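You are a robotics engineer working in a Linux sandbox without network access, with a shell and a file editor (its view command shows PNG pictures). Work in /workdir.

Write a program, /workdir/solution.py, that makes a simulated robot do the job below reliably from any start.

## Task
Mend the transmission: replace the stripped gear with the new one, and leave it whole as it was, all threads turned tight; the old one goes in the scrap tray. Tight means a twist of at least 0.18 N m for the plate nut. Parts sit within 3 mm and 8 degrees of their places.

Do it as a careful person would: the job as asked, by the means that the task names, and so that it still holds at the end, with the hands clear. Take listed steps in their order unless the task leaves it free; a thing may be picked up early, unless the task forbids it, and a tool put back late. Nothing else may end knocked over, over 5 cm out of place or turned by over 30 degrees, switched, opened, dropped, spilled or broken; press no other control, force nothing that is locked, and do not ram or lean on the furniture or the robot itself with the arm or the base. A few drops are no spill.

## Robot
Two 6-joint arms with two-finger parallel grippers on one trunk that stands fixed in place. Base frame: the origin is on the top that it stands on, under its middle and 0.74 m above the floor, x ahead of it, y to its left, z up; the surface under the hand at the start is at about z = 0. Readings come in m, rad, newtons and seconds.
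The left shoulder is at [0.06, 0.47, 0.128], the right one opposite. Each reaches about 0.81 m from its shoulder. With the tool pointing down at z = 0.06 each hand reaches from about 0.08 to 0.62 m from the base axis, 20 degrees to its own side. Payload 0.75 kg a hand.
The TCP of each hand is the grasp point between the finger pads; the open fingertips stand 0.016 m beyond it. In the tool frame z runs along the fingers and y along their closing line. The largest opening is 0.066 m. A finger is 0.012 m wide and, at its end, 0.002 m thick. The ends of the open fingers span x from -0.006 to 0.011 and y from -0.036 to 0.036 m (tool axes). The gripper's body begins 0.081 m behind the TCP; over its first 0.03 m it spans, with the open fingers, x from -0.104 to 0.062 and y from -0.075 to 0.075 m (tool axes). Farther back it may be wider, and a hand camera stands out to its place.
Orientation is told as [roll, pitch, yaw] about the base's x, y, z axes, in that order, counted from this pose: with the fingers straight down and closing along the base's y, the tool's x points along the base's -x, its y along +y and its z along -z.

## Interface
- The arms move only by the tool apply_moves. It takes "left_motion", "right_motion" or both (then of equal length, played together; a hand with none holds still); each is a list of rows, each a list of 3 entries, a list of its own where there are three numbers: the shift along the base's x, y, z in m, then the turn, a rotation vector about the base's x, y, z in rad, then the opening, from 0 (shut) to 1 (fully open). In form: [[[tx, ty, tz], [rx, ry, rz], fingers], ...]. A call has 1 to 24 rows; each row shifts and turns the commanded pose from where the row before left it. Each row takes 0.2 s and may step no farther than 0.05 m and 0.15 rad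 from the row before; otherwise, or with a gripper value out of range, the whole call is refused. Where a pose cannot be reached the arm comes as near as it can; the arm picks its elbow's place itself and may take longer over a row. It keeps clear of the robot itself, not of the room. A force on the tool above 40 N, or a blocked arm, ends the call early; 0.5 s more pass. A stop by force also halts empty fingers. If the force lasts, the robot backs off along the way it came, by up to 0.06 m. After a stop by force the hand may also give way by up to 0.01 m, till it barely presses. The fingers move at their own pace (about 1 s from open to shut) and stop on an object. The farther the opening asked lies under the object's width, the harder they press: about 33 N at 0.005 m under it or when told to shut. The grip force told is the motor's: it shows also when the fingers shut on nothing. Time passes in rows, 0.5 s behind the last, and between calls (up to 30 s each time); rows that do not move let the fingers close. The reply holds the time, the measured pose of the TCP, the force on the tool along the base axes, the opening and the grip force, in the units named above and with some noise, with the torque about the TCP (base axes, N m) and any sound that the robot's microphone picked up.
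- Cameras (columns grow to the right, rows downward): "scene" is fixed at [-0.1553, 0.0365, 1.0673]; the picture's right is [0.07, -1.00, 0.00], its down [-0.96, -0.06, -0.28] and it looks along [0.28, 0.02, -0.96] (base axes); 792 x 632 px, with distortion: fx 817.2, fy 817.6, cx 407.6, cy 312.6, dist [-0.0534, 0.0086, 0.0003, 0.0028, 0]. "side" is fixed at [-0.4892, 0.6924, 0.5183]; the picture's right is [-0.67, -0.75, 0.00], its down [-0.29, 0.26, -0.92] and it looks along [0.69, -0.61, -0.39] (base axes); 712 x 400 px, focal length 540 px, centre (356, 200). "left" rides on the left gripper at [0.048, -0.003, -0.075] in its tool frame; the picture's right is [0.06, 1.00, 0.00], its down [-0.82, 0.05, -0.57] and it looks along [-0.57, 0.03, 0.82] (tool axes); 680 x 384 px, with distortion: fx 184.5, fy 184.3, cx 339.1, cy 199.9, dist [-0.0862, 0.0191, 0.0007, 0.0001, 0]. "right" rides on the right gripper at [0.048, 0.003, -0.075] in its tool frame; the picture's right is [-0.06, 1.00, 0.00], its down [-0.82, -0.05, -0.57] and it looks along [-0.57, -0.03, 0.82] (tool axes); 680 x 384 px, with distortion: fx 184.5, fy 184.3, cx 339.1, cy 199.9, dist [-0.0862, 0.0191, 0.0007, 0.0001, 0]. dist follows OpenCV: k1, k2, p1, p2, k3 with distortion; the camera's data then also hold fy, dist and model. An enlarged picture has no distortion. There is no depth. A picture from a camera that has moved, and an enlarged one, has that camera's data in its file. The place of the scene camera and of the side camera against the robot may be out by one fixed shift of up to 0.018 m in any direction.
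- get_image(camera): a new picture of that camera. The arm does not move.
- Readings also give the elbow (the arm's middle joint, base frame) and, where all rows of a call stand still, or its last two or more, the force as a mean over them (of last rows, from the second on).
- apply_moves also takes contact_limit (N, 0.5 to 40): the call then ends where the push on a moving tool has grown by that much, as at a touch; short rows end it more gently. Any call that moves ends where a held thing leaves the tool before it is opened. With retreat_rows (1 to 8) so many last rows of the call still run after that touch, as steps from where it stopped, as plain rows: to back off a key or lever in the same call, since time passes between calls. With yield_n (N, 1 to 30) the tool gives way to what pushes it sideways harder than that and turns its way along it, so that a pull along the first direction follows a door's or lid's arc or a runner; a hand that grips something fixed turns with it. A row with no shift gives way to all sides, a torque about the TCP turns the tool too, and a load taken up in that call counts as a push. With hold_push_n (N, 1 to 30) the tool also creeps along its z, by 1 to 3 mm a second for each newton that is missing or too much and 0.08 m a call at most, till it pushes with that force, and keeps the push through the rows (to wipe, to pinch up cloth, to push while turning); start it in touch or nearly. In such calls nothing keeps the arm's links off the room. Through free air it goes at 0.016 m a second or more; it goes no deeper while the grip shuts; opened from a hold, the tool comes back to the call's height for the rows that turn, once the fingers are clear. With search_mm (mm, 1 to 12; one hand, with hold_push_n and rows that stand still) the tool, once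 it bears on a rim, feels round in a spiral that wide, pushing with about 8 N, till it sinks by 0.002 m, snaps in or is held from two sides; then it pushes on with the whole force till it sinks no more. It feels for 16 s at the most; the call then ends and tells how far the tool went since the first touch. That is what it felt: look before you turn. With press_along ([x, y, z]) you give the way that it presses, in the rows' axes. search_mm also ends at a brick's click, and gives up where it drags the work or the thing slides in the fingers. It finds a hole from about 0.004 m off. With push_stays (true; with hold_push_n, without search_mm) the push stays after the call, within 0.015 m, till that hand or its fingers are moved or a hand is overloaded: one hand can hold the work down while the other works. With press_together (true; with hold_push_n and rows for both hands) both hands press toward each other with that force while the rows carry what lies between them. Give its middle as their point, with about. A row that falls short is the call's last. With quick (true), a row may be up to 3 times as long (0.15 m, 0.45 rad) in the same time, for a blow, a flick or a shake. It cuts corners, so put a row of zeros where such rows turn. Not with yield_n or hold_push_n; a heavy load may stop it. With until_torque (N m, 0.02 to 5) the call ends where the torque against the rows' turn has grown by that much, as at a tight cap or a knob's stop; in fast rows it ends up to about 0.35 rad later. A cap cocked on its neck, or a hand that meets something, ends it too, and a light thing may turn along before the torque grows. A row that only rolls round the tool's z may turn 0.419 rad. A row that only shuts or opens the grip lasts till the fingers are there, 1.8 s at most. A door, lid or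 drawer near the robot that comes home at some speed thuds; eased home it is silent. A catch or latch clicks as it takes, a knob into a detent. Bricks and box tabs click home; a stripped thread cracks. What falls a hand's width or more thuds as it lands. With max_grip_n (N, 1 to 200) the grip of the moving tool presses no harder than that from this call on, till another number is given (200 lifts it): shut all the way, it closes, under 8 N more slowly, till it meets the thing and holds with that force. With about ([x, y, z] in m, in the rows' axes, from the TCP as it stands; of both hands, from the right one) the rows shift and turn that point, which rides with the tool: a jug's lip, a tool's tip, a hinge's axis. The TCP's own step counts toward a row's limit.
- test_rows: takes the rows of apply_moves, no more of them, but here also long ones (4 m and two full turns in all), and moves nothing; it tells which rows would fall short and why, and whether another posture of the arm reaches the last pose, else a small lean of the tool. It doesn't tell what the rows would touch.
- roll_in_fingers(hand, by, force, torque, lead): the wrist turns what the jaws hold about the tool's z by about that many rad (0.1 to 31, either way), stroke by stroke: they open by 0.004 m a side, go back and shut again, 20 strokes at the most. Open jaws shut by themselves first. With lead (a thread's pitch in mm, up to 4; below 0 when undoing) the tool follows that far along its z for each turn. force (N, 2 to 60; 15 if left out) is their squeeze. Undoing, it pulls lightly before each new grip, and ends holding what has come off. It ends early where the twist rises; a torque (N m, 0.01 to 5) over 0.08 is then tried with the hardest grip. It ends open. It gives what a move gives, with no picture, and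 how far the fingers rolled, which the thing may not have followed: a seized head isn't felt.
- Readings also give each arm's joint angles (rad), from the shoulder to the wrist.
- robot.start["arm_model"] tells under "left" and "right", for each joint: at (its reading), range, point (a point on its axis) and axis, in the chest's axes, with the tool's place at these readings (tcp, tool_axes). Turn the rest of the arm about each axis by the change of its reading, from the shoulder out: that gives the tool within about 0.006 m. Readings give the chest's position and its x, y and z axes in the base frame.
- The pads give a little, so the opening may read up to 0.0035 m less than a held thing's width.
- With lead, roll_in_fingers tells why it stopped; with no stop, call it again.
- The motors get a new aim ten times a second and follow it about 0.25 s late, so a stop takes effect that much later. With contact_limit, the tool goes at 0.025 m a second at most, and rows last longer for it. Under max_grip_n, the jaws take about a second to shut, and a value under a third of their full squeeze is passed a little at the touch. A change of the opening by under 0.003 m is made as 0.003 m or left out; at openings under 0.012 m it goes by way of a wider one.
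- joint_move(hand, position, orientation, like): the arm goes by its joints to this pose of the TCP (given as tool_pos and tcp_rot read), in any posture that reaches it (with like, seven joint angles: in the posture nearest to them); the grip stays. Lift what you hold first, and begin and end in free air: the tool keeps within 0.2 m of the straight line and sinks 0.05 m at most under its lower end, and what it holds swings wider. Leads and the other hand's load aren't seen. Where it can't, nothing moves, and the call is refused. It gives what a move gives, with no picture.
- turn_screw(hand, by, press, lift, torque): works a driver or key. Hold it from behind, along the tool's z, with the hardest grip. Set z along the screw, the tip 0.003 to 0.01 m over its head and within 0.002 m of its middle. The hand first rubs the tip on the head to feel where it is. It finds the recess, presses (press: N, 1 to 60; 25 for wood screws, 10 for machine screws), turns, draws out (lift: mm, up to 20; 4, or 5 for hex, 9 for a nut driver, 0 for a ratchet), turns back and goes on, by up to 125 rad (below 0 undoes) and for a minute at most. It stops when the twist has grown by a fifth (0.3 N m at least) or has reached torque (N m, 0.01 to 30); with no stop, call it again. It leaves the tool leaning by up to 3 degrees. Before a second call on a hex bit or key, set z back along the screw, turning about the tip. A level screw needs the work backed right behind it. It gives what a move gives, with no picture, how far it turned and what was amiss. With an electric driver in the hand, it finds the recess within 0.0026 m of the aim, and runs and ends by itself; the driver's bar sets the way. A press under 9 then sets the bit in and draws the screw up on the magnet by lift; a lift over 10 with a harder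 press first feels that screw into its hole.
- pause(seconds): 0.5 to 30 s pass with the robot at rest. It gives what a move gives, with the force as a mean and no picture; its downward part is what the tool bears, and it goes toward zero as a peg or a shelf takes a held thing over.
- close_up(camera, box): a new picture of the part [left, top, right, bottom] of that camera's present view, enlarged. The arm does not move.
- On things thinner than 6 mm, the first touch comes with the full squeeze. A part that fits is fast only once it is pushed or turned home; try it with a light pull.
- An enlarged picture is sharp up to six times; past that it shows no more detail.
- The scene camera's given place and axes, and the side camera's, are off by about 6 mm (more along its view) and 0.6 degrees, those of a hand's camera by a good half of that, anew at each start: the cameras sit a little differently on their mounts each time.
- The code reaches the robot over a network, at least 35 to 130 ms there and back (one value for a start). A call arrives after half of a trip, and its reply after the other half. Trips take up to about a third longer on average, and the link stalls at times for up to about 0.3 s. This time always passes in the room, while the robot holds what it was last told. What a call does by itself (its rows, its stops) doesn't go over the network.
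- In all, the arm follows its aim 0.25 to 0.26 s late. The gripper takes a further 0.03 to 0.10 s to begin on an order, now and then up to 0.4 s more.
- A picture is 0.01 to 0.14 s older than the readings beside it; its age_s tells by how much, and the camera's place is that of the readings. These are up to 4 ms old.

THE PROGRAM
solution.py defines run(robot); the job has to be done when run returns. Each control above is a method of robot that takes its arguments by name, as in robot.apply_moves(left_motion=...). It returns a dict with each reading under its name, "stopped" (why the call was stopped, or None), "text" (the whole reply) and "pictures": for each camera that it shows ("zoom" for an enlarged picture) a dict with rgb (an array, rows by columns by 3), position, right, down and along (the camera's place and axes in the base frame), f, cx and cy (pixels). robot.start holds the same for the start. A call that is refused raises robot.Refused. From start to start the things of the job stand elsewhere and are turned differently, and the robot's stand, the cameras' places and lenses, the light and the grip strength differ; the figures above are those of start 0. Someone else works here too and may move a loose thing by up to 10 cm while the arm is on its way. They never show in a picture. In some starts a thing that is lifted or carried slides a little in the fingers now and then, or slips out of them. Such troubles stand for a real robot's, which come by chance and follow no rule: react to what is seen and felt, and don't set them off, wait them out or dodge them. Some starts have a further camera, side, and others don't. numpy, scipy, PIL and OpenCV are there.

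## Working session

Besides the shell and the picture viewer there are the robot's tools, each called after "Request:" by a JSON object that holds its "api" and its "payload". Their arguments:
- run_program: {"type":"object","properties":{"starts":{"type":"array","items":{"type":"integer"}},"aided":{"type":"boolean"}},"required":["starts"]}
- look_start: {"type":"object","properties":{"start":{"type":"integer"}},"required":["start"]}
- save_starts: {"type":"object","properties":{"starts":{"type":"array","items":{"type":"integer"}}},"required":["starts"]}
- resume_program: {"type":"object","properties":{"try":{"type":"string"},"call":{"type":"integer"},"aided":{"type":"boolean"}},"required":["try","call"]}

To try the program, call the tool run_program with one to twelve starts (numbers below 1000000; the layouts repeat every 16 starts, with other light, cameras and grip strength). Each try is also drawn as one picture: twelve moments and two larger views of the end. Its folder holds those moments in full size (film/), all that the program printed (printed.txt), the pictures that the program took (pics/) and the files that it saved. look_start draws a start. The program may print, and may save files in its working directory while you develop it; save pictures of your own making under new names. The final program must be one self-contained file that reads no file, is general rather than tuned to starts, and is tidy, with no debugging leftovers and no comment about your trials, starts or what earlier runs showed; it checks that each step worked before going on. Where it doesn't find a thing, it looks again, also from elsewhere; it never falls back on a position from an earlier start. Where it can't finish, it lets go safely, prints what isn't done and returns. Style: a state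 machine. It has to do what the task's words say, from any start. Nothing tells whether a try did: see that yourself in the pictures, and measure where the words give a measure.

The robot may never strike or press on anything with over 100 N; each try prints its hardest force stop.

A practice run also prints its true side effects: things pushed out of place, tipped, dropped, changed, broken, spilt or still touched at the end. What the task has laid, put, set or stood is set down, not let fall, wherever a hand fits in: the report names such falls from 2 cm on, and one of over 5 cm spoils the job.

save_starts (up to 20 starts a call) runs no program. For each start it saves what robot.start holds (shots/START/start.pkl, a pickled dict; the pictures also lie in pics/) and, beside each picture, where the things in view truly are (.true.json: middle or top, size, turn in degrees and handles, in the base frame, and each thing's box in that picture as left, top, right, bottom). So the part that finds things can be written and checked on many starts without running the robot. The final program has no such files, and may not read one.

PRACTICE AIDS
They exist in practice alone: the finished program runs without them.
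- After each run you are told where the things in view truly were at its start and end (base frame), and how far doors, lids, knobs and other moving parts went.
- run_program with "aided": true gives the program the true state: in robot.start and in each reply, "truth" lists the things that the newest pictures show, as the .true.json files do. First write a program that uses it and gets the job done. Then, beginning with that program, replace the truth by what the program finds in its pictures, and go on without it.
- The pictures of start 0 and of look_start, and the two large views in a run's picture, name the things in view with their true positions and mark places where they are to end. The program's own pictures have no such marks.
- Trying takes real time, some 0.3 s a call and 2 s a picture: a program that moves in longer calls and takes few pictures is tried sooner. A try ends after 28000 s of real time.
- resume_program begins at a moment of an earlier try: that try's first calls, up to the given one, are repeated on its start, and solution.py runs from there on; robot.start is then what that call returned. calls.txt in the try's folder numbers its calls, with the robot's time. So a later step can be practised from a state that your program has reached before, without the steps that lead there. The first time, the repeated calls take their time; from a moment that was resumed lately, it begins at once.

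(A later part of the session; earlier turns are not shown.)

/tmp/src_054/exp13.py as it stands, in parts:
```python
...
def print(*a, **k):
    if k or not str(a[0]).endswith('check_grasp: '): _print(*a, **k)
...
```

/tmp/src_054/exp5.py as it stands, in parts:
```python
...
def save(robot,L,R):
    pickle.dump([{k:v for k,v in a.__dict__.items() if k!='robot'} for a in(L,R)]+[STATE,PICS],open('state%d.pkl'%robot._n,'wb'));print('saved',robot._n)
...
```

Request:
{"api": "run_program", "payload": {"starts": [214,215,216,217,218,219,220,221,222,223,224,225]}}

```text
start 214: the program ran to its end; ended at 1128 s after 826 calls; force stops 0; side effects: none; picture: runs/054_start214/film.png
truly, at the start (base frame, m): lower sleeve middle [0.14, 0.036, 0.077], turned -90.0 degrees; new gear middle [0.053, 0.194, 0.006], turned 144.0 degrees; brass pinion middle [0.14, 0.074, 0.094], turned -90.0 degrees; output gear middle [0.14, 0.036, 0.09], turned -90.0 degrees; bearing plate middle [0.14, 0.06, 0.112], turned -90.0 degrees; output pulley middle [0.14, 0.036, 0.126], turned -90.0 degrees; plate nut middle [0.14, 0.146, 0.127], turned -90.0 degrees; plate nut middle [0.14, -0.026, 0.127], turned -90.0 degrees; shaft keeper middle [0.14, 0.036, 0.144], turned -90.0 degrees; stripped gear middle [0.14, 0.074, 0.076], turned -90.0 degrees; scrap tray top [0.225, -0.22, 0.004], turned -90.0 degrees; leaflet middle [0.304, 0.298, 0.133], turned -90.0 degrees; scrap tray middle [0.225, -0.22, 0.013], turned -90.0 degrees; pine blank middle [0.4, -0.24, 0.01], turned 91.0 degrees; cordless driver middle [0.533, 0.188, 0.028], turned 90.0 degrees; wood screw middle [0.57, -0.09, 0.076], turned to 0.0 degrees (shut 0.0, open 3240.0)
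truly, at the end (base frame, m): lower sleeve middle [0.14, 0.036, 0.077], turned -90.0 degrees; new gear middle [0.14, 0.074, 0.076], turned -150.0 degrees; brass pinion middle [0.14, 0.074, 0.094], turned -90.0 degrees; output gear middle [0.14, 0.036, 0.09], turned -90.0 degrees; bearing plate middle [0.14, 0.06, 0.112], turned -90.0 degrees; output pulley middle [0.14, 0.035, 0.126], turned -90.0 degrees; plate nut middle [0.14, 0.146, 0.127], turned 152.0 degrees; plate nut middle [0.14, -0.026, 0.127], turned 29.0 degrees; shaft keeper middle [0.14, 0.036, 0.144], turned -90.0 degrees; stripped gear middle [0.223, -0.225, 0.01], turned 109.0 degrees; scrap tray top [0.222, -0.224, 0.004], turned -90.0 degrees; leaflet middle [0.304, 0.298, 0.133], turned -90.0 degrees; scrap tray middle [0.222, -0.224, 0.013], turned -90.0 degrees; pine blank middle [0.4, -0.24, 0.01], turned 91.0 degrees; pine blank middle [0.4, -0.35, 0.01], turned 83.0 degrees; cordless driver middle [0.533, 0.188, 0.028], turned 90.0 degrees
truly, parts that move: wood screw turns from 0 (shut) to 3240 (open) degrees: 0 at the start, 0 to 0 on the way, 0 at the end; cordless driver trigger slides from 0 (shut) to 7 (open) mm: -0 at the start, -0 to -0 on the way, -0 at the end
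The transmission is mended and the stripped gear lies in the scrap tray.

start 215: the program ran to its end; ended at 1062 s after 794 calls; force stops 0; side effects: none; picture: runs/054_start215/film.png
truly, at the start (base frame, m): lower sleeve middle [0.14, 0.036, 0.077], turned -90.0 degrees; new gear middle [0.113, 0.305, 0.006], turned -131.0 degrees; brass pinion middle [0.14, 0.074, 0.094], turned -90.0 degrees; output gear middle [0.14, 0.036, 0.09], turned -90.0 degrees; gear spacer middle [0.14, 0.036, 0.102], turned -90.0 degrees; bearing plate middle [0.14, 0.06, 0.112], turned -90.0 degrees; output pulley middle [0.14, 0.036, 0.126], turned -90.0 degrees; plate nut middle [0.14, 0.146, 0.127], turned -90.0 degrees; plate nut middle [0.14, -0.026, 0.127], turned -90.0 degrees; shaft keeper middle [0.14, 0.036, 0.144], turned -90.0 degrees; stripped gear middle [0.14, 0.074, 0.076], turned -90.0 degrees; scrap tray top [0.225, -0.22, 0.004], turned -90.0 degrees; leaflet middle [0.306, 0.349, 0.133], turned -90.0 degrees; scrap tray middle [0.225, -0.22, 0.013], turned -90.0 degrees; pine blank middle [0.4, -0.24, 0.01], turned 91.0 degrees; driver chuck middle [0.45, 0.281, 0.028], turned to 0.0 degrees (shut 0.0, open 360.0)
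truly, at the end (base frame, m): lower sleeve middle [0.14, 0.036, 0.077], turned -90.0 degrees; new gear middle [0.14, 0.074, 0.076], turned -150.0 degrees; brass pinion middle [0.14, 0.073, 0.094], turned -30.0 degrees; output gear middle [0.14, 0.036, 0.09], turned -90.0 degrees; gear spacer middle [0.14, 0.036, 0.102], turned -91.0 degrees; bearing plate middle [0.14, 0.061, 0.112], turned -90.0 degrees; output pulley middle [0.14, 0.036, 0.126], turned -90.0 degrees; plate nut middle [0.14, 0.146, 0.127], turned 167.0 degrees; plate nut middle [0.14, -0.026, 0.127], turned 12.0 degrees; shaft keeper middle [0.14, 0.036, 0.144], turned -90.0 degrees; stripped gear middle [0.223, -0.211, 0.01], turned 108.0 degrees; scrap tray top [0.225, -0.22, 0.004], turned -90.0 degrees; leaflet middle [0.306, 0.349, 0.133], turned -90.0 degrees; scrap tray middle [0.225, -0.22, 0.013], turned -90.0 degrees; pine blank middle [0.4, -0.35, 0.01], turned 83.0 degrees; pine blank middle [0.4, -0.24, 0.01], turned 91.0 degrees
truly, parts that move: driver chuck turns from 0 (shut) to 360 (open) degrees: 0 at the start, 0 to 0 on the way, 0 at the end; wood screw turns from 0 (shut) to 3240 (open) degrees: 0 at the start, 0 to 0 on the way, 0 at the end; cordless driver trigger slides from 0 (shut) to 7 (open) mm: -0 at the start, -0 to -0 on the way, -0 at the end
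pick_up: the pinion is not where it lay
The transmission is mended and the stripped gear lies in the scrap tray.

start 216: the program ran to its end; ended at 1117 s after 833 calls; force stops 0; side effects: none; picture: runs/054_start216/film.png
truly, at the start (base frame, m): new gear middle [0.067, 0.325, 0.006], turned 55.0 degrees; brass pinion middle [0.14, 0.074, 0.094], turned -90.0 degrees; output gear middle [0.14, 0.036, 0.09], turned -90.0 degrees; bearing plate middle [0.14, 0.06, 0.112], turned -90.0 degrees; output pulley middle [0.14, 0.036, 0.126], turned -90.0 degrees; plate nut middle [0.14, 0.146, 0.127], turned -90.0 degrees; plate nut middle [0.14, -0.026, 0.127], turned -90.0 degrees; shaft keeper middle [0.14, 0.036, 0.144], turned -90.0 degrees; stripped gear middle [0.14, 0.074, 0.076], turned -90.0 degrees; scrap tray top [0.225, -0.22, 0.004], turned -90.0 degrees; leaflet middle [0.291, 0.326, 0.133], turned -89.0 degrees; scrap tray middle [0.225, -0.22, 0.013], turned -90.0 degrees; pine blank middle [0.4, -0.24, 0.01], turned 91.0 degrees; cordless driver middle [0.533, 0.188, 0.028], turned 90.0 degrees; wood screw middle [0.57, -0.09, 0.076], turned to 0.0 degrees (shut 0.0, open 3240.0); wood screw middle [0.57, -0.21, 0.076], turned to 0.0 degrees (shut 0.0, open 3240.0)
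truly, at the end (base frame, m): new gear middle [0.14, 0.074, 0.076], turned 30.0 degrees; brass pinion middle [0.14, 0.074, 0.094], turned -90.0 degrees; output gear middle [0.14, 0.036, 0.09], turned -90.0 degrees; bearing plate middle [0.14, 0.06, 0.112], turned -90.0 degrees; output pulley middle [0.14, 0.036, 0.126], turned -90.0 degrees; plate nut middle [0.14, 0.146, 0.127], turned 159.0 degrees; plate nut middle [0.14, -0.026, 0.127], turned 27.0 degrees; shaft keeper middle [0.14, 0.036, 0.144], turned -88.0 degrees; stripped gear middle [0.228, -0.208, 0.01], turned 117.0 degrees; scrap tray top [0.225, -0.22, 0.004], turned -90.0 degrees; leaflet middle [0.291, 0.326, 0.133], turned -89.0 degrees; scrap tray middle [0.225, -0.22, 0.013], turned -90.0 degrees; pine blank middle [0.4, -0.35, 0.01], turned 83.0 degrees; pine blank middle [0.4, -0.24, 0.01], turned 91.0 degrees
truly, parts that move: wood screw turns from 0 (shut) to 3240 (open) degrees: 0 at the start, 0 to 0 on the way, 0 at the end; wood screw turns from 0 (shut) to 3240 (open) degrees: 0 at the start, 0 to 0 on the way, 0 at the end; wood screw turns from 0 (shut) to 3240 (open) degrees: 0 at the start, 0 to 0 on the way, 0 at the end
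The transmission is mended and the stripped gear lies in the scrap tray.

start 217: the program ran to its end; ended at 1056 s after 796 calls; force stops 0; side effects: none; picture: runs/054_start217/film.png
truly, at the start (base frame, m): lower sleeve middle [0.14, 0.036, 0.077], turned -90.0 degrees; new gear middle [0.009, 0.259, 0.006], turned 140.0 degrees; brass pinion middle [0.14, 0.074, 0.094], turned -90.0 degrees; output gear middle [0.14, 0.036, 0.09], turned -90.0 degrees; bearing plate middle [0.14, 0.06, 0.112], turned -90.0 degrees; output pulley middle [0.14, 0.036, 0.126], turned -90.0 degrees; plate nut middle [0.14, 0.146, 0.127], turned -90.0 degrees; plate nut middle [0.14, -0.026, 0.127], turned -90.0 degrees; shaft keeper middle [0.14, 0.036, 0.144], turned -90.0 degrees; stripped gear middle [0.14, 0.074, 0.076], turned -90.0 degrees; scrap tray top [0.225, -0.22, 0.004], turned -90.0 degrees; scrap tray middle [0.225, -0.22, 0.013], turned -90.0 degrees; leaflet middle [0.293, 0.345, 0.133], turned -89.0 degrees; pine blank middle [0.4, -0.24, 0.01], turned 91.0 degrees; cordless driver trigger middle [0.496, 0.187, 0.028], slid to -0.0 (shut 0.0, open 0.007); cordless driver middle [0.533, 0.187, 0.028], turned 90.0 degrees
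truly, at the end (base frame, m): lower sleeve middle [0.14, 0.036, 0.077], turned -90.0 degrees; new gear middle [0.14, 0.074, 0.076], turned 150.0 degrees; brass pinion middle [0.14, 0.074, 0.094], turned -90.0 degrees; output gear middle [0.14, 0.036, 0.09], turned -90.0 degrees; bearing plate middle [0.14, 0.059, 0.112], turned -90.0 degrees; output pulley middle [0.14, 0.036, 0.126], turned -90.0 degrees; plate nut middle [0.14, 0.146, 0.127], turned 156.0 degrees; plate nut middle [0.14, -0.026, 0.127], turned 27.0 degrees; shaft keeper middle [0.14, 0.036, 0.144], turned -91.0 degrees; stripped gear middle [0.225, -0.219, 0.01], turned 109.0 degrees; scrap tray top [0.226, -0.219, 0.004], turned -90.0 degrees; leaflet middle [0.293, 0.345, 0.133], turned -89.0 degrees; scrap tray middle [0.226, -0.219, 0.013], turned -90.0 degrees; pine blank middle [0.4, -0.35, 0.01], turned 83.0 degrees; pine blank middle [0.4, -0.24, 0.01], turned 91.0 degrees; driver chuck middle [0.45, 0.281, 0.028], turned to 0.0 degrees (shut 0.0, open 360.0)
truly, parts that move: cordless driver trigger slides from 0 (shut) to 7 (open) mm: -0 at the start, -0 to -0 on the way, -0 at the end; wood screw turns from 0 (shut) to 3240 (open) degrees: 0 at the start, 0 to 0 on the way, 0 at the end; driver chuck turns from 0 (shut) to 360 (open) degrees: 0 at the start, 0 to 0 on the way, 0 at the end
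The transmission is mended and the stripped gear lies in the scrap tray.

start 218: the program ran to its end; ended at 1060 s after 799 calls; force stops 0; side effects: none; picture: runs/054_start218/film.png
truly, at the start (base frame, m): lower sleeve middle [0.14, 0.036, 0.077], turned -90.0 degrees; new gear middle [-0.006, 0.241, 0.006], turned 58.0 degrees; brass pinion middle [0.14, 0.074, 0.094], turned -90.0 degrees; output gear middle [0.14, 0.036, 0.09], turned -90.0 degrees; gear spacer middle [0.14, 0.036, 0.102], turned -90.0 degrees; bearing plate middle [0.14, 0.06, 0.112], turned -90.0 degrees; output pulley middle [0.14, 0.036, 0.126], turned -90.0 degrees; plate nut middle [0.14, 0.146, 0.127], turned -90.0 degrees; plate nut middle [0.14, -0.026, 0.127], turned -90.0 degrees; shaft keeper middle [0.14, 0.036, 0.144], turned -90.0 degrees; stripped gear middle [0.14, 0.074, 0.076], turned -90.0 degrees; scrap tray top [0.225, -0.22, 0.004], turned -90.0 degrees; leaflet middle [0.29, 0.339, 0.133], turned -86.0 degrees; pine blank middle [0.4, -0.35, 0.01], turned 83.0 degrees; pine blank middle [0.4, -0.24, 0.01], turned 91.0 degrees; cordless driver middle [0.533, 0.187, 0.028], turned 90.0 degrees
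truly, at the end (base frame, m): lower sleeve middle [0.14, 0.036, 0.077], turned -90.0 degrees; new gear middle [0.14, 0.074, 0.076], turned 30.0 degrees; brass pinion middle [0.14, 0.074, 0.094], turned -90.0 degrees; output gear middle [0.14, 0.036, 0.09], turned -90.0 degrees; gear spacer middle [0.14, 0.036, 0.102], turned -90.0 degrees; bearing plate middle [0.14, 0.061, 0.112], turned -90.0 degrees; output pulley middle [0.14, 0.036, 0.126], turned -90.0 degrees; plate nut middle [0.14, 0.146, 0.127], turned 154.0 degrees; plate nut middle [0.14, -0.026, 0.127], turned 28.0 degrees; shaft keeper middle [0.14, 0.036, 0.144], turned -90.0 degrees; stripped gear middle [0.225, -0.219, 0.01], turned 108.0 degrees; scrap tray top [0.225, -0.22, 0.004], turned -90.0 degrees; leaflet middle [0.29, 0.339, 0.133], turned -86.0 degrees; scrap tray middle [0.225, -0.22, 0.013], turned -90.0 degrees; pine blank middle [0.4, -0.35, 0.01], turned 83.0 degrees; pine blank middle [0.4, -0.24, 0.01], turned 91.0 degrees
truly, parts that move: wood screw turns from 0 (shut) to 3240 (open) degrees: 0 at the start, 0 to 0 on the way, 0 at the end; cordless driver trigger slides from 0 (shut) to 7 (open) mm: -0 at the start, -0 to -0 on the way, -0 at the end
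pick_up: the right nut is not where it lay
The transmission is mended and the stripped gear lies in the scrap tray.

start 219: the program ran to its end; ended at 1152 s after 836 calls; force stops 0; side effects: none; picture: runs/054_start219/film.png
truly, at the start (base frame, m): new gear middle [0.006, 0.294, 0.006], turned -174.0 degrees; brass pinion middle [0.14, 0.074, 0.094], turned -90.0 degrees; output gear middle [0.14, 0.036, 0.09], turned -90.0 degrees; bearing plate middle [0.14, 0.06, 0.112], turned -90.0 degrees; output pulley middle [0.14, 0.036, 0.126], turned -90.0 degrees; plate nut middle [0.14, 0.146, 0.127], turned -90.0 degrees; plate nut middle [0.14, -0.026, 0.127], turned -90.0 degrees; shaft keeper middle [0.14, 0.036, 0.144], turned -90.0 degrees; stripped gear middle [0.14, 0.074, 0.076], turned -90.0 degrees; scrap tray top [0.225, -0.22, 0.004], turned -90.0 degrees; leaflet middle [0.309, 0.335, 0.133], turned -90.0 degrees; scrap tray middle [0.225, -0.22, 0.013], turned -90.0 degrees; pine blank middle [0.4, -0.24, 0.01], turned 91.0 degrees; driver chuck middle [0.45, 0.281, 0.028], turned to 0.0 degrees (shut 0.0, open 360.0); cordless driver trigger middle [0.496, 0.187, 0.028], slid to -0.0 (shut 0.0, open 0.007); cordless driver middle [0.533, 0.188, 0.028], turned 90.0 degrees
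truly, at the end (base frame, m): new gear middle [0.14, 0.074, 0.076], turned -149.0 degrees; brass pinion middle [0.14, 0.074, 0.094], turned -90.0 degrees; output gear middle [0.14, 0.036, 0.09], turned -90.0 degrees; bearing plate middle [0.14, 0.06, 0.112], turned -90.0 degrees; output pulley middle [0.14, 0.035, 0.126], turned -90.0 degrees; plate nut middle [0.14, 0.146, 0.127], turned 131.0 degrees; plate nut middle [0.14, -0.026, 0.127], turned 27.0 degrees; shaft keeper middle [0.14, 0.036, 0.144], turned -69.0 degrees; stripped gear middle [0.225, -0.211, 0.01], turned 112.0 degrees; scrap tray top [0.225, -0.22, 0.004], turned -90.0 degrees; leaflet middle [0.309, 0.335, 0.133], turned -90.0 degrees; scrap tray middle [0.225, -0.22, 0.013], turned -90.0 degrees; pine blank middle [0.4, -0.35, 0.01], turned 83.0 degrees; pine blank middle [0.4, -0.24, 0.01], turned 91.0 degrees; cordless driver trigger middle [0.496, 0.187, 0.028], slid to -0.0 (shut 0.0, open 0.007); parts bin middle [0.207, -0.675, 0.045], turned 145.0 degrees
truly, parts that move: driver chuck turns from 0 (shut) to 360 (open) degrees: 0 at the start, 0 to 0 on the way, 0 at the end; cordless driver trigger slides from 0 (shut) to 7 (open) mm: -0 at the start, -0 to -0 on the way, -0 at the end; wood screw turns from 0 (shut) to 3240 (open) degrees: 0 at the start, 0 to 0 on the way, 0 at the end
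fit: the right arm was stopped: stopped in row 3 (right hand): the held thing left the tool; the commanded pose is now the measured one
The transmission is mended and the stripped gear lies in the scrap tray.

start 220: the program ran to its end; ended at 1091 s after 834 calls; force stops 0; side effects: none; picture: runs/054_start220/film.png
truly, at the start (base frame, m): lower sleeve middle [0.14, 0.036, 0.077], turned -90.0 degrees; new gear middle [0.101, 0.264, 0.006], turned 128.0 degrees; brass pinion middle [0.14, 0.074, 0.094], turned -90.0 degrees; output gear middle [0.14, 0.036, 0.09], turned -90.0 degrees; bearing plate middle [0.14, 0.06, 0.112], turned -90.0 degrees; output pulley middle [0.14, 0.036, 0.126], turned -90.0 degrees; plate nut middle [0.14, 0.146, 0.127], turned -90.0 degrees; plate nut middle [0.14, -0.026, 0.127], turned -90.0 degrees; shaft keeper middle [0.14, 0.036, 0.144], turned -90.0 degrees; stripped gear middle [0.14, 0.074, 0.076], turned -90.0 degrees; scrap tray top [0.231, -0.002, 0.004], turned 93.0 degrees; leaflet middle [0.295, 0.298, 0.133], turned -91.0 degrees; driver chuck middle [0.45, 0.281, 0.028], turned to 0.0 degrees (shut 0.0, open 360.0); cordless driver middle [0.533, 0.187, 0.028], turned 90.0 degrees; pine blank middle [0.4, -0.35, 0.01], turned 83.0 degrees; wood block middle [0.226, -0.7, 0.039], turned -125.0 degrees
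truly, at the end (base frame, m): lower sleeve middle [0.14, 0.035, 0.077], turned -90.0 degrees; new gear middle [0.14, 0.073, 0.076], turned 150.0 degrees; brass pinion middle [0.14, 0.074, 0.094], turned -90.0 degrees; output gear middle [0.14, 0.036, 0.09], turned -90.0 degrees; bearing plate middle [0.14, 0.06, 0.112], turned -90.0 degrees; output pulley middle [0.14, 0.036, 0.126], turned -90.0 degrees; plate nut middle [0.14, 0.146, 0.127], turned 153.0 degrees; plate nut middle [0.14, -0.026, 0.127], turned 23.0 degrees; shaft keeper middle [0.14, 0.036, 0.144], turned -89.0 degrees; stripped gear middle [0.23, 0.0, 0.01], turned -32.0 degrees; scrap tray top [0.231, -0.001, 0.004], turned 93.0 degrees; leaflet middle [0.295, 0.298, 0.133], turned -91.0 degrees; pine blank middle [0.4, -0.35, 0.01], turned 83.0 degrees; pine blank middle [0.4, -0.24, 0.01], turned 91.0 degrees; scrap tray middle [0.231, -0.001, 0.013], turned 93.0 degrees
truly, parts that move: driver chuck turns from 0 (shut) to 360 (open) degrees: 0 at the start, 0 to 0 on the way, 0 at the end; cordless driver trigger slides from 0 (shut) to 7 (open) mm: -0 at the start, -0 to -0 on the way, -0 at the end
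The transmission is mended and the stripped gear lies in the scrap tray.

start 221: the program ran to its end; ended at 1084 s after 800 calls; force stops 0; side effects: none; picture: runs/054_start221/film.png
truly, at the start (base frame, m): new gear middle [0.066, 0.318, 0.006], turned 89.0 degrees; brass pinion middle [0.14, 0.074, 0.094], turned -90.0 degrees; output gear middle [0.14, 0.036, 0.09], turned -90.0 degrees; bearing plate middle [0.14, 0.06, 0.112], turned -90.0 degrees; output pulley middle [0.14, 0.036, 0.126], turned -90.0 degrees; plate nut middle [0.14, 0.146, 0.127], turned -90.0 degrees; plate nut middle [0.14, -0.026, 0.127], turned -90.0 degrees; shaft keeper middle [0.14, 0.036, 0.144], turned -90.0 degrees; stripped gear middle [0.14, 0.074, 0.076], turned -90.0 degrees; scrap tray top [0.225, -0.22, 0.004], turned -90.0 degrees; leaflet middle [0.294, 0.337, 0.133], turned -87.0 degrees; pine blank middle [0.4, -0.35, 0.01], turned 83.0 degrees; driver chuck middle [0.45, 0.281, 0.028], turned to 0.0 degrees (shut 0.0, open 360.0); wood block middle [0.226, -0.7, 0.039], turned -125.0 degrees; cordless driver middle [0.533, 0.187, 0.028], turned 90.0 degrees; parts bin middle [0.207, -0.675, 0.045], turned 145.0 degrees
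truly, at the end (base frame, m): new gear middle [0.14, 0.074, 0.076], turned 90.0 degrees; brass pinion middle [0.14, 0.074, 0.094], turned -90.0 degrees; output gear middle [0.14, 0.036, 0.09], turned -90.0 degrees; bearing plate middle [0.139, 0.059, 0.112], turned -90.0 degrees; output pulley middle [0.14, 0.036, 0.126], turned -90.0 degrees; plate nut middle [0.14, 0.146, 0.127], turned 155.0 degrees; plate nut middle [0.14, -0.026, 0.127], turned 34.0 degrees; shaft keeper middle [0.14, 0.036, 0.144], turned -90.0 degrees; stripped gear middle [0.225, -0.221, 0.01], turned 111.0 degrees; scrap tray top [0.226, -0.219, 0.004], turned -90.0 degrees; leaflet middle [0.294, 0.337, 0.133], turned -87.0 degrees; scrap tray middle [0.226, -0.219, 0.013], turned -90.0 degrees; pine blank middle [0.4, -0.35, 0.01], turned 83.0 degrees; pine blank middle [0.4, -0.24, 0.01], turned 91.0 degrees; wood block middle [0.177, -0.666, 0.023], turned -125.0 degrees; parts bin middle [0.207, -0.675, 0.045], turned 145.0 degrees
truly, parts that move: driver chuck turns from 0 (shut) to 360 (open) degrees: 0 at the start, 0 to 0 on the way, 0 at the end; cordless driver trigger slides from 0 (shut) to 7 (open) mm: -0 at the start, -0 to -0 on the way, -0 at the end
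The transmission is mended and the stripped gear lies in the scrap tray.

start 222: the program ran to its end; ended at 1114 s after 784 calls; force stops 0; side effects: none; picture: runs/054_start222/film.png
truly, at the start (base frame, m): lower sleeve middle [0.14, 0.036, 0.077], turned -90.0 degrees; new gear middle [0.088, 0.27, 0.006], turned 91.0 degrees; brass pinion middle [0.14, 0.074, 0.094], turned -90.0 degrees; output gear middle [0.14, 0.036, 0.09], turned -90.0 degrees; bearing plate middle [0.14, 0.06, 0.112], turned -90.0 degrees; output pulley middle [0.14, 0.036, 0.126], turned -90.0 degrees; plate nut middle [0.14, 0.146, 0.127], turned -90.0 degrees; plate nut middle [0.14, -0.026, 0.127], turned -90.0 degrees; shaft keeper middle [0.14, 0.036, 0.144], turned -90.0 degrees; stripped gear middle [0.14, 0.074, 0.076], turned -90.0 degrees; scrap tray top [0.225, -0.22, 0.004], turned -90.0 degrees; leaflet middle [0.295, 0.309, 0.133], turned -93.0 degrees; scrap tray middle [0.225, -0.22, 0.013], turned -90.0 degrees; pine blank middle [0.4, -0.24, 0.01], turned 91.0 degrees; driver chuck middle [0.45, 0.281, 0.028], turned to 0.0 degrees (shut 0.0, open 360.0); cordless driver middle [0.533, 0.188, 0.028], turned 90.0 degrees
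truly, at the end (base frame, m): lower sleeve middle [0.14, 0.036, 0.077], turned -90.0 degrees; new gear middle [0.14, 0.074, 0.076], turned 90.0 degrees; brass pinion middle [0.14, 0.074, 0.094], turned -90.0 degrees; output gear middle [0.14, 0.036, 0.09], turned -90.0 degrees; bearing plate middle [0.14, 0.061, 0.112], turned -90.0 degrees; output pulley middle [0.14, 0.035, 0.126], turned -89.0 degrees; plate nut middle [0.14, 0.146, 0.127], turned 154.0 degrees; plate nut middle [0.14, -0.026, 0.127], turned 9.0 degrees; shaft keeper middle [0.14, 0.036, 0.144], turned -89.0 degrees; stripped gear middle [0.228, -0.222, 0.01], turned 148.0 degrees; scrap tray top [0.226, -0.218, 0.004], turned -90.0 degrees; leaflet middle [0.295, 0.309, 0.133], turned -93.0 degrees; scrap tray middle [0.226, -0.218, 0.013], turned -90.0 degrees; pine blank middle [0.4, -0.24, 0.01], turned 91.0 degrees; pine blank middle [0.4, -0.35, 0.01], turned 83.0 degrees; wood block middle [0.177, -0.666, 0.023], turned -125.0 degrees
truly, parts that move: driver chuck turns from 0 (shut) to 360 (open) degrees: 0 at the start, 0 to 0 on the way, 0 at the end; wood screw turns from 0 (shut) to 3240 (open) degrees: 0 at the start, 0 to 0 on the way, 0 at the end; cordless driver trigger slides from 0 (shut) to 7 (open) mm: -0 at the start, -0 to -0 on the way, -0 at the end
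The transmission is mended and the stripped gear lies in the scrap tray.

start 223: the program ran to its end; ended at 1095 s after 799 calls; force stops 0; side effects: none; picture: runs/054_start223/film.png
truly, at the start (base frame, m): new gear middle [0.027, 0.19, 0.006], turned -70.0 degrees; brass pinion middle [0.14, 0.074, 0.094], turned -90.0 degrees; output gear middle [0.14, 0.036, 0.09], turned -90.0 degrees; bearing plate middle [0.14, 0.06, 0.112], turned -90.0 degrees; output pulley middle [0.14, 0.036, 0.126], turned -90.0 degrees; plate nut middle [0.14, 0.146, 0.127], turned -90.0 degrees; plate nut middle [0.14, -0.026, 0.127], turned -90.0 degrees; shaft keeper middle [0.14, 0.036, 0.144], turned -90.0 degrees; stripped gear middle [0.14, 0.074, 0.076], turned -90.0 degrees; scrap tray top [0.225, -0.22, 0.004], turned -90.0 degrees; leaflet middle [0.301, 0.257, 0.133], turned -90.0 degrees; scrap tray middle [0.225, -0.22, 0.013], turned -90.0 degrees; pine blank middle [0.4, -0.24, 0.01], turned 91.0 degrees; cordless driver middle [0.533, 0.187, 0.028], turned 90.0 degrees; wood screw middle [0.57, -0.09, 0.076], turned to 0.0 degrees (shut 0.0, open 3240.0); wood screw middle [0.57, -0.21, 0.076], turned to 0.0 degrees (shut 0.0, open 3240.0)
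truly, at the end (base frame, m): new gear middle [0.14, 0.073, 0.076], turned -30.0 degrees; brass pinion middle [0.14, 0.074, 0.094], turned -90.0 degrees; output gear middle [0.14, 0.036, 0.09], turned -90.0 degrees; bearing plate middle [0.139, 0.059, 0.112], turned -90.0 degrees; output pulley middle [0.14, 0.036, 0.126], turned -90.0 degrees; plate nut middle [0.14, 0.146, 0.127], turned 154.0 degrees; plate nut middle [0.14, -0.026, 0.127], turned 27.0 degrees; shaft keeper middle [0.14, 0.036, 0.144], turned -114.0 degrees; stripped gear middle [0.225, -0.211, 0.01], turned 111.0 degrees; scrap tray top [0.226, -0.219, 0.004], turned -90.0 degrees; leaflet middle [0.301, 0.257, 0.133], turned -90.0 degrees; scrap tray middle [0.226, -0.219, 0.013], turned -90.0 degrees; pine blank middle [0.4, -0.35, 0.01], turned 83.0 degrees; pine blank middle [0.4, -0.24, 0.01], turned 91.0 degrees; wood block middle [0.177, -0.666, 0.023], turned -125.0 degrees; cordless driver trigger middle [0.496, 0.187, 0.028], slid to -0.0 (shut 0.0, open 0.007)
truly, parts that move: wood screw turns from 0 (shut) to 3240 (open) degrees: 0 at the start, 0 to 0 on the way, 0 at the end; wood screw turns from 0 (shut) to 3240 (open) degrees: 0 at the start, 0 to 0 on the way, 0 at the end; wood screw turns from 0 (shut) to 3240 (open) degrees: 0 at the start, 0 to 0 on the way, 0 at the end; cordless driver trigger slides from 0 (shut) to 7 (open) mm: -0 at the start, -0 to -0 on the way, -0 at the end
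check_grasp: the pinion slipped out
The transmission is mended and the stripped gear lies in the scrap tray.

start 224: the program ran to its end; ended at 1072 s after 791 calls; force stops 0; side effects: none; picture: runs/054_start224/film.png
truly, at the start (base frame, m): new gear middle [-0.012, 0.256, 0.006], turned -105.0 degrees; brass pinion middle [0.14, 0.074, 0.094], turned -90.0 degrees; output gear middle [0.14, 0.036, 0.09], turned -90.0 degrees; bearing plate middle [0.14, 0.06, 0.112], turned -90.0 degrees; output pulley middle [0.14, 0.036, 0.126], turned -90.0 degrees; plate nut middle [0.14, 0.146, 0.127], turned -90.0 degrees; plate nut middle [0.14, -0.026, 0.127], turned -90.0 degrees; shaft keeper middle [0.14, 0.036, 0.144], turned -90.0 degrees; stripped gear middle [0.14, 0.074, 0.076], turned -90.0 degrees; scrap tray top [0.225, -0.22, 0.004], turned -90.0 degrees; leaflet middle [0.307, 0.301, 0.133], turned -91.0 degrees; scrap tray middle [0.225, -0.22, 0.013], turned -90.0 degrees; pine blank middle [0.4, -0.24, 0.01], turned 91.0 degrees; cordless driver middle [0.533, 0.187, 0.028], turned 90.0 degrees; wood screw middle [0.57, -0.09, 0.076], turned to 0.0 degrees (shut 0.0, open 3240.0); pine blank middle [0.4, -0.35, 0.01], turned 83.0 degrees
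truly, at the end (base frame, m): new gear middle [0.14, 0.074, 0.076], turned -90.0 degrees; brass pinion middle [0.14, 0.074, 0.094], turned -89.0 degrees; output gear middle [0.14, 0.036, 0.09], turned -90.0 degrees; bearing plate middle [0.141, 0.06, 0.112], turned -90.0 degrees; output pulley middle [0.14, 0.036, 0.126], turned -90.0 degrees; plate nut middle [0.14, 0.146, 0.127], turned 152.0 degrees; plate nut middle [0.14, -0.026, 0.127], turned 25.0 degrees; shaft keeper middle [0.14, 0.036, 0.144], turned -90.0 degrees; stripped gear middle [0.224, -0.21, 0.01], turned 109.0 degrees; scrap tray top [0.225, -0.22, 0.004], turned -90.0 degrees; leaflet middle [0.307, 0.301, 0.133], turned -91.0 degrees; scrap tray middle [0.225, -0.22, 0.013], turned -90.0 degrees; pine blank middle [0.4, -0.35, 0.01], turned 83.0 degrees; pine blank middle [0.4, -0.24, 0.01], turned 91.0 degrees; wood block middle [0.177, -0.666, 0.023], turned -125.0 degrees
truly, parts that move: wood screw turns from 0 (shut) to 3240 (open) degrees: 0 at the start, 0 to 0 on the way, 0 at the end; cordless driver trigger slides from 0 (shut) to 7 (open) mm: -0 at the start, -0 to -0 on the way, -0 at the end
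The transmission is mended and the stripped gear lies in the scrap tray.

start 225: the program ran to its end; ended at 1069 s after 792 calls; force stops 0; side effects: none; picture: runs/054_start225/film.png
truly, at the start (base frame, m): new gear middle [0.131, 0.242, 0.006], turned -10.0 degrees; brass pinion middle [0.14, 0.074, 0.094], turned -90.0 degrees; output gear middle [0.14, 0.036, 0.09], turned -90.0 degrees; bearing plate middle [0.14, 0.06, 0.112], turned -90.0 degrees; output pulley middle [0.14, 0.036, 0.126], turned -90.0 degrees; plate nut middle [0.14, 0.146, 0.127], turned -90.0 degrees; plate nut middle [0.14, -0.026, 0.127], turned -90.0 degrees; shaft keeper middle [0.14, 0.036, 0.144], turned -90.0 degrees; stripped gear middle [0.14, 0.074, 0.076], turned -90.0 degrees; scrap tray top [0.225, -0.22, 0.004], turned -90.0 degrees; leaflet middle [0.292, 0.328, 0.133], turned -90.0 degrees; scrap tray middle [0.225, -0.22, 0.013], turned -90.0 degrees; cordless driver trigger middle [0.496, 0.187, 0.028], slid to -0.0 (shut 0.0, open 0.007); cordless driver middle [0.533, 0.187, 0.028], turned 90.0 degrees; pine blank middle [0.4, -0.24, 0.01], turned 91.0 degrees; wood screw middle [0.57, -0.09, 0.076], turned to 0.0 degrees (shut 0.0, open 3240.0)
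truly, at the end (base frame, m): new gear middle [0.14, 0.073, 0.076], turned 90.0 degrees; brass pinion middle [0.14, 0.074, 0.094], turned -90.0 degrees; output gear middle [0.14, 0.035, 0.09], turned -90.0 degrees; bearing plate middle [0.14, 0.059, 0.112], turned -90.0 degrees; output pulley middle [0.14, 0.036, 0.126], turned -90.0 degrees; plate nut middle [0.14, 0.146, 0.127], turned 138.0 degrees; plate nut middle [0.14, -0.026, 0.127], turned 26.0 degrees; shaft keeper middle [0.14, 0.036, 0.144], turned -92.0 degrees; stripped gear middle [0.224, -0.21, 0.01], turned 109.0 degrees; scrap tray top [0.225, -0.22, 0.004], turned -90.0 degrees; leaflet middle [0.292, 0.328, 0.133], turned -90.0 degrees; scrap tray middle [0.225, -0.22, 0.013], turned -90.0 degrees; pine blank middle [0.4, -0.35, 0.01], turned 83.0 degrees; pine blank middle [0.4, -0.24, 0.01], turned 91.0 degrees; parts bin middle [0.207, -0.675, 0.045], turned 145.0 degrees; cordless driver trigger middle [0.496, 0.187, 0.028], slid to -0.0 (shut 0.0, open 0.007)
truly, parts that move: cordless driver trigger slides from 0 (shut) to 7 (open) mm: -0 at the start, -0 to -0 on the way, -0 at the end; wood screw turns from 0 (shut) to 3240 (open) degrees: 0 at the start, 0 to 0 on the way, 0 at the end
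The transmission is mended and the stripped gear lies in the scrap tray.
```

```bash
cd /workdir && grep -n "def make_parts" -A48 src/c_models.py; ls runs/054_start219 runs/054_start219/film | head -40; ls runs/054_start223/pics | tail -12
```

```text
138:def make_parts():
139-    left, right = dict(side="left", heading=-90 * DEG), dict(side="right", heading=90 * DEG)
140-    middle, out = dict(y=MID_SHAFT, clear=MID_TOP, entry=MID_TOP), dict(y=OUT_SHAFT, clear=OUT_TOP, entry=OUT_HEX)
141-    return {part.name: part for part in (
142-        nut(STUD, (-200, 60), **left), nut(-STUD, (-75, 135), **right),
143-        Part("keeper", drum(0.011, 0.0005, 0.0142, GREEN), circle(0.015 * EZ, 0.011, GREEN),
144-             0.011, 0.0152, 0, width=0.0211, tips=0.003, foot=0.1358, **dict(out, entry=OUT_TOP), **right),
145-        Part("pulley", pulley_edges, np.vstack([circle(0.0181 * EZ, 0.0212, RED), bore(0.0181, DARK)]),
146-             0.0213, 0.0181, 60 * DEG, width=0.0406, foot=0.117, keyed=True, **out, **right),
147-        Part("plate", fixed(PLATE), BEARINGS, 0.002, 0.009, 180 * DEG, (0.02, 0.098),
148-             width=0.0435, foot=0.1075, keyed=True, **dict(out, y=0), **right),
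149-        Part("spacer", spacer_edges, np.vstack([circle(0.01 * EZ, 0.0105, YELLOW), circle(0.01 * EZ, 0.008, DARK)]),
150-             0.0105, 0.0102, 0, width=0.0198, foot=0.0965, **out, **right),
151-        gear("output gear", 36, 0.0142, ANY, width=0.0435, foot=0.0838, **out, **right),
152-        Part("pinion", fixed(spur(0.0235, 24, LIGHT, 7.5 * DEG), bore(0.0235, ANY)),
153-             np.vstack([circle(0.0235 * EZ, 0.0152, YELLOW), bore(0.0235, DARK)]),
154-             0.0165, 0.0235, 60 * DEG, width=0.0285, tips=0.009, foot=0.0828, keyed=True, **middle, **left),
155-        gear("old gear", 42, 0.0165, RED, width=0.0518, foot=0.0701, **middle, side="right", heading=-60 * DEG),
156-        gear("new gear", 42, 0.0165, LIGHT, width=0.0518, foot=0.0701, **middle, **left,
157-             place="lost", home=False))}
158-
159-
160-def make_tray():
161-    rim = polygon(oblong(-0.0557, 0.0557, -0.0657, 0.0657, 0.025), RED, 22)
162-    foot = polygon(oblong(-0.0497, 0.0497, -0.0597, 0.0597, 0.001), RED, 22)
163-
164-    def outline(eye):
165-        wall_shows = (np.cross(rim[:, 3:6], rim[:, :3] - foot[:, :3]) * (eye - rim[:, :3])).sum(1) > 0
166-        return np.where(wall_shows[:, None], foot, rim)
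167-    return Thing("scrap tray", outline, rim, 0.005, 0.025, 180 * DEG, (0.05, 0.06), doubt=4)
168-
169-
170-FRAME = np.vstack(
171-    [polygon(oblong(-0.034, -0.0259, -0.0601, 0, 0.0665), BLUE, 10, -1),
172-     polygon(ring([0, MID_SHAFT, MID_TOP], 0.0054, 6, 90 * DEG), ANY, 4),
173-     circle([0, OUT_SHAFT, OUT_TOP], 0.003, ANY, 16), circle([0, MOTOR, 0.0825], 0.0026, LIGHT, 12)]
174-    + [circle([0, y, 0.0675], 0.01527, BLUE, 28, -1) for y in (MID_SHAFT, OUT_SHAFT)]
175-    + [edges for s in (-1, 1) for edges in (
176-        circle([0, s * STUD, STUD_TOP], 0.00202, ANY, 16),
177-        polygon(ring([0, s * STUD, 0.1068], 0.00706, 6), BLUE, 3, -1),
178-        line([s * 0.0369, -0.098, 0.0638], [s * 0.0369, 0.098, 0.0638], -s * EX, BLUE, 50),
179-        line([-0.033, s * 0.1048, 0.0638], [0.033, s * 0.1048, 0.0638], -s * EY, BLUE, 20))])
180-POSTS = [(0, MID_SHAFT, 0.0073, 0.067, 0.117), (0, OUT_SHAFT, 0.0073, 0.067, 0.133),
181-         (0, OUT_SHAFT, 0.004, 0.13, 0.1435), (0, OUT_SHAFT, 0.01, 0.067, 0.0838), (0, MOTOR, 0.009, 0.07, 0.082)]
182-POSTS += [(0, s * STUD, *size) for s in (-1, 1) for size in ((0.007, 0.066, 0.1065), (0.003, 0.1, 0.1265))]
183-
184-
185-def unhidden_on_rig(edges, eye, parts):
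186-    """The edges, in the transmission's frame, that neither its own posts nor these parts on it hide."""
runs/054_start219:
calls.txt
film
film.png
pics
printed.txt
solution.py

runs/054_start219/film:
00_0s.png
01_34s.png
02_85s.png
03_122s.png
04_189s.png
05_265s.png
06_410s.png
07_563s.png
08_692s.png
09_810s.png
10_1005s.png
11_1152s.png
831_zoom.json
831_zoom.png
850_zoom.json
850_zoom.png
851_zoom.json
851_zoom.png
853_zoom.json
853_zoom.png
854_zoom.json
854_zoom.png
856_zoom.json
856_zoom.png
```

View /workdir/runs/054_start219/film.png

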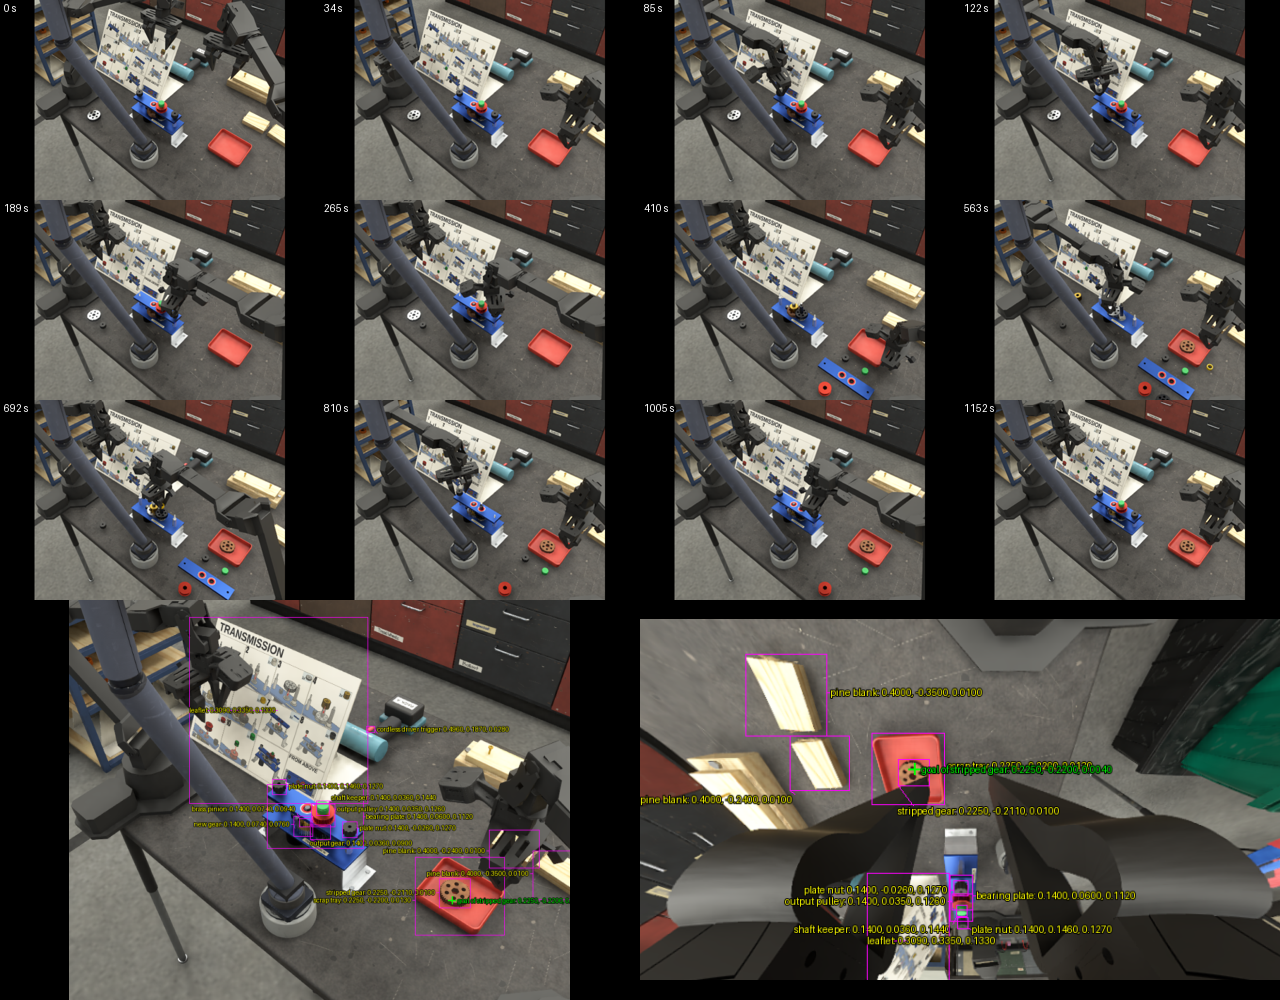

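```bash
cd /workdir && grep -n -i "left the tool\|thud" runs/054_start2*/calls.txt | cut -c1-260 | head; echo; head -3 runs/054_start219/calls.txt | cut -c1-300; python3 - <<'E'
from PIL import Image
import glob,re
ims=[]
for s in (219,223):
    fs=sorted(glob.glob(f'runs/054_start{s}/pics/*_zoom.png'), key=lambda f:int(re.findall(r'(\d+)_zoom',f)[0]))
    for f in fs[-6:-3]:
        print(f); im=Image.open(f).convert('RGB'); im.thumbnail((500,420)); ims.append(im)
W=Image.new('RGB',(1500,840))
for i,im in enumerate(ims): W.paste(im,((i%3)*500,(i//3)*420))
W.save('/tmp/keeper_end.png')
E
```

```text
1 0.8 s joint_move
2 2.8 s apply_moves
3 3.0 s close_up
runs/054_start219/pics/871_zoom.png
runs/054_start219/pics/890_zoom.png
runs/054_start219/pics/891_zoom.png
runs/054_start223/pics/831_zoom.png
runs/054_start223/pics/850_zoom.png
runs/054_start223/pics/851_zoom.png
```

View /tmp/keeper_end.png

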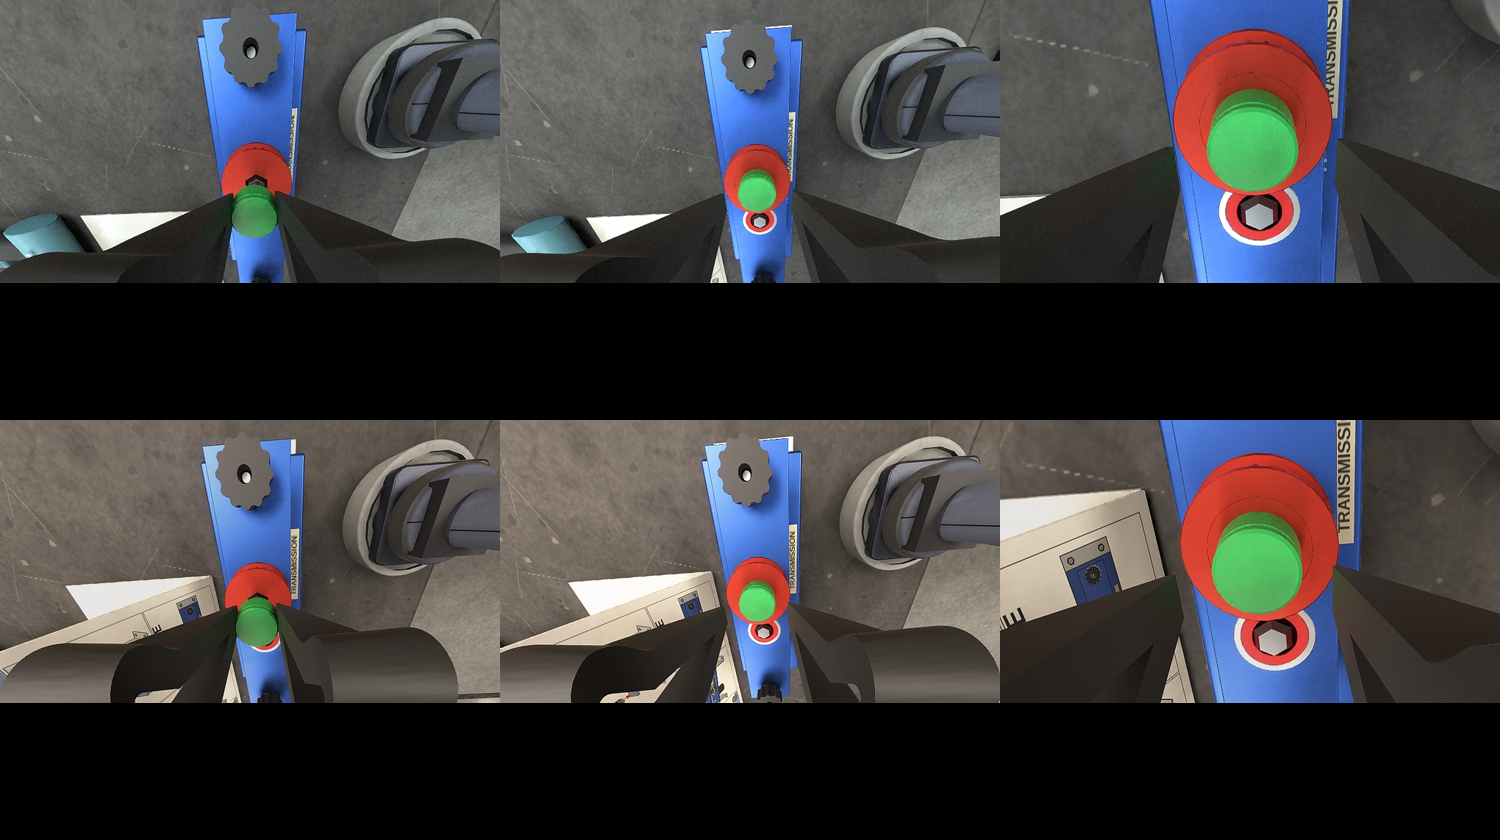

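```bash
cd /workdir && ls -lt src | head -30; grep -l "torque_up\|moment" src/exp*.py; tail -3 runs/054_start215/calls.txt; grep -n joint_move runs/054_start219/calls.txt
```

```text
total 300
-rw-r--r-- 1 agent agent 27748 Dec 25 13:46 f_job.py
-rw-r--r-- 1 agent agent  1090 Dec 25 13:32 exp13.py
-rw-r--r-- 1 agent agent   389 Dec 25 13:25 smoke.py
-rw-r--r-- 1 agent agent 15589 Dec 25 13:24 a_vision.py
-rw-r--r-- 1 agent agent  7711 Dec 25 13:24 d_hand.py
-rw-r--r-- 1 agent agent   957 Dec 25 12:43 exp12.py
-rw-r--r-- 1 agent agent   988 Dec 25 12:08 exp11.py
-rw-r--r-- 1 agent agent  1740 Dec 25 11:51 stats.py
-rw-r--r-- 1 agent agent  8160 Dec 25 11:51 dev.py
-rw-r--r-- 1 agent agent  7204 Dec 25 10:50 e_bench.py
-rw-r--r-- 1 agent agent  1290 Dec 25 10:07 exp10.py
-rw-r--r-- 1 agent agent 14200 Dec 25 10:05 b_arm.py
-rw-r--r-- 1 agent agent   672 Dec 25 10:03 moves.py
-rw-r--r-- 1 agent agent   964 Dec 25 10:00 slips.py
-rw-r--r-- 1 agent agent  1467 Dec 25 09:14 exp9.py
-rw-r--r-- 1 agent agent 10549 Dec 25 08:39 c_models.py
-rw-r--r-- 1 agent agent  2606 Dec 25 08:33 reg.py
-rw-r--r-- 1 agent agent  1492 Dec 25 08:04 exp8.py
-rw-r--r-- 1 agent agent   746 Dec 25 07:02 spots.py
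-rw-r--r-- 1 agent agent  1375 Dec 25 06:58 exp7.py
-rw-r--r-- 1 agent agent  2076 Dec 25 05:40 replay.py
-rwxr-xr-x 1 agent agent   324 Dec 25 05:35 lg.sh
-rw-r--r-- 1 agent agent    36 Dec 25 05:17 run.py
-rw-r--r-- 1 agent agent   216 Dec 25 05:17 ed.py
-rw-r--r-- 1 agent agent  1196 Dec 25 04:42 run12.py
-rw-r--r-- 1 agent agent   288 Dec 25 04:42 off2.py
-rw-r--r-- 1 agent agent  5777 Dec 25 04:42 off.py
drwxr-xr-x 2 agent agent  4096 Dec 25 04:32 old
-rw-r--r-- 1 agent agent   708 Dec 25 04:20 look.py
src/exp12.py
src/exp2.py
src/exp3.py
src/exp_base.py
792 1059.2 s apply_moves
793 1059.2 s close_up
794 1061.5 s apply_moves
1:1 0.8 s joint_move
4:4 3.9 s joint_move
468:468 619.0 s joint_move
661:661 900.1 s joint_move
765:765 1070.9 s joint_move
```

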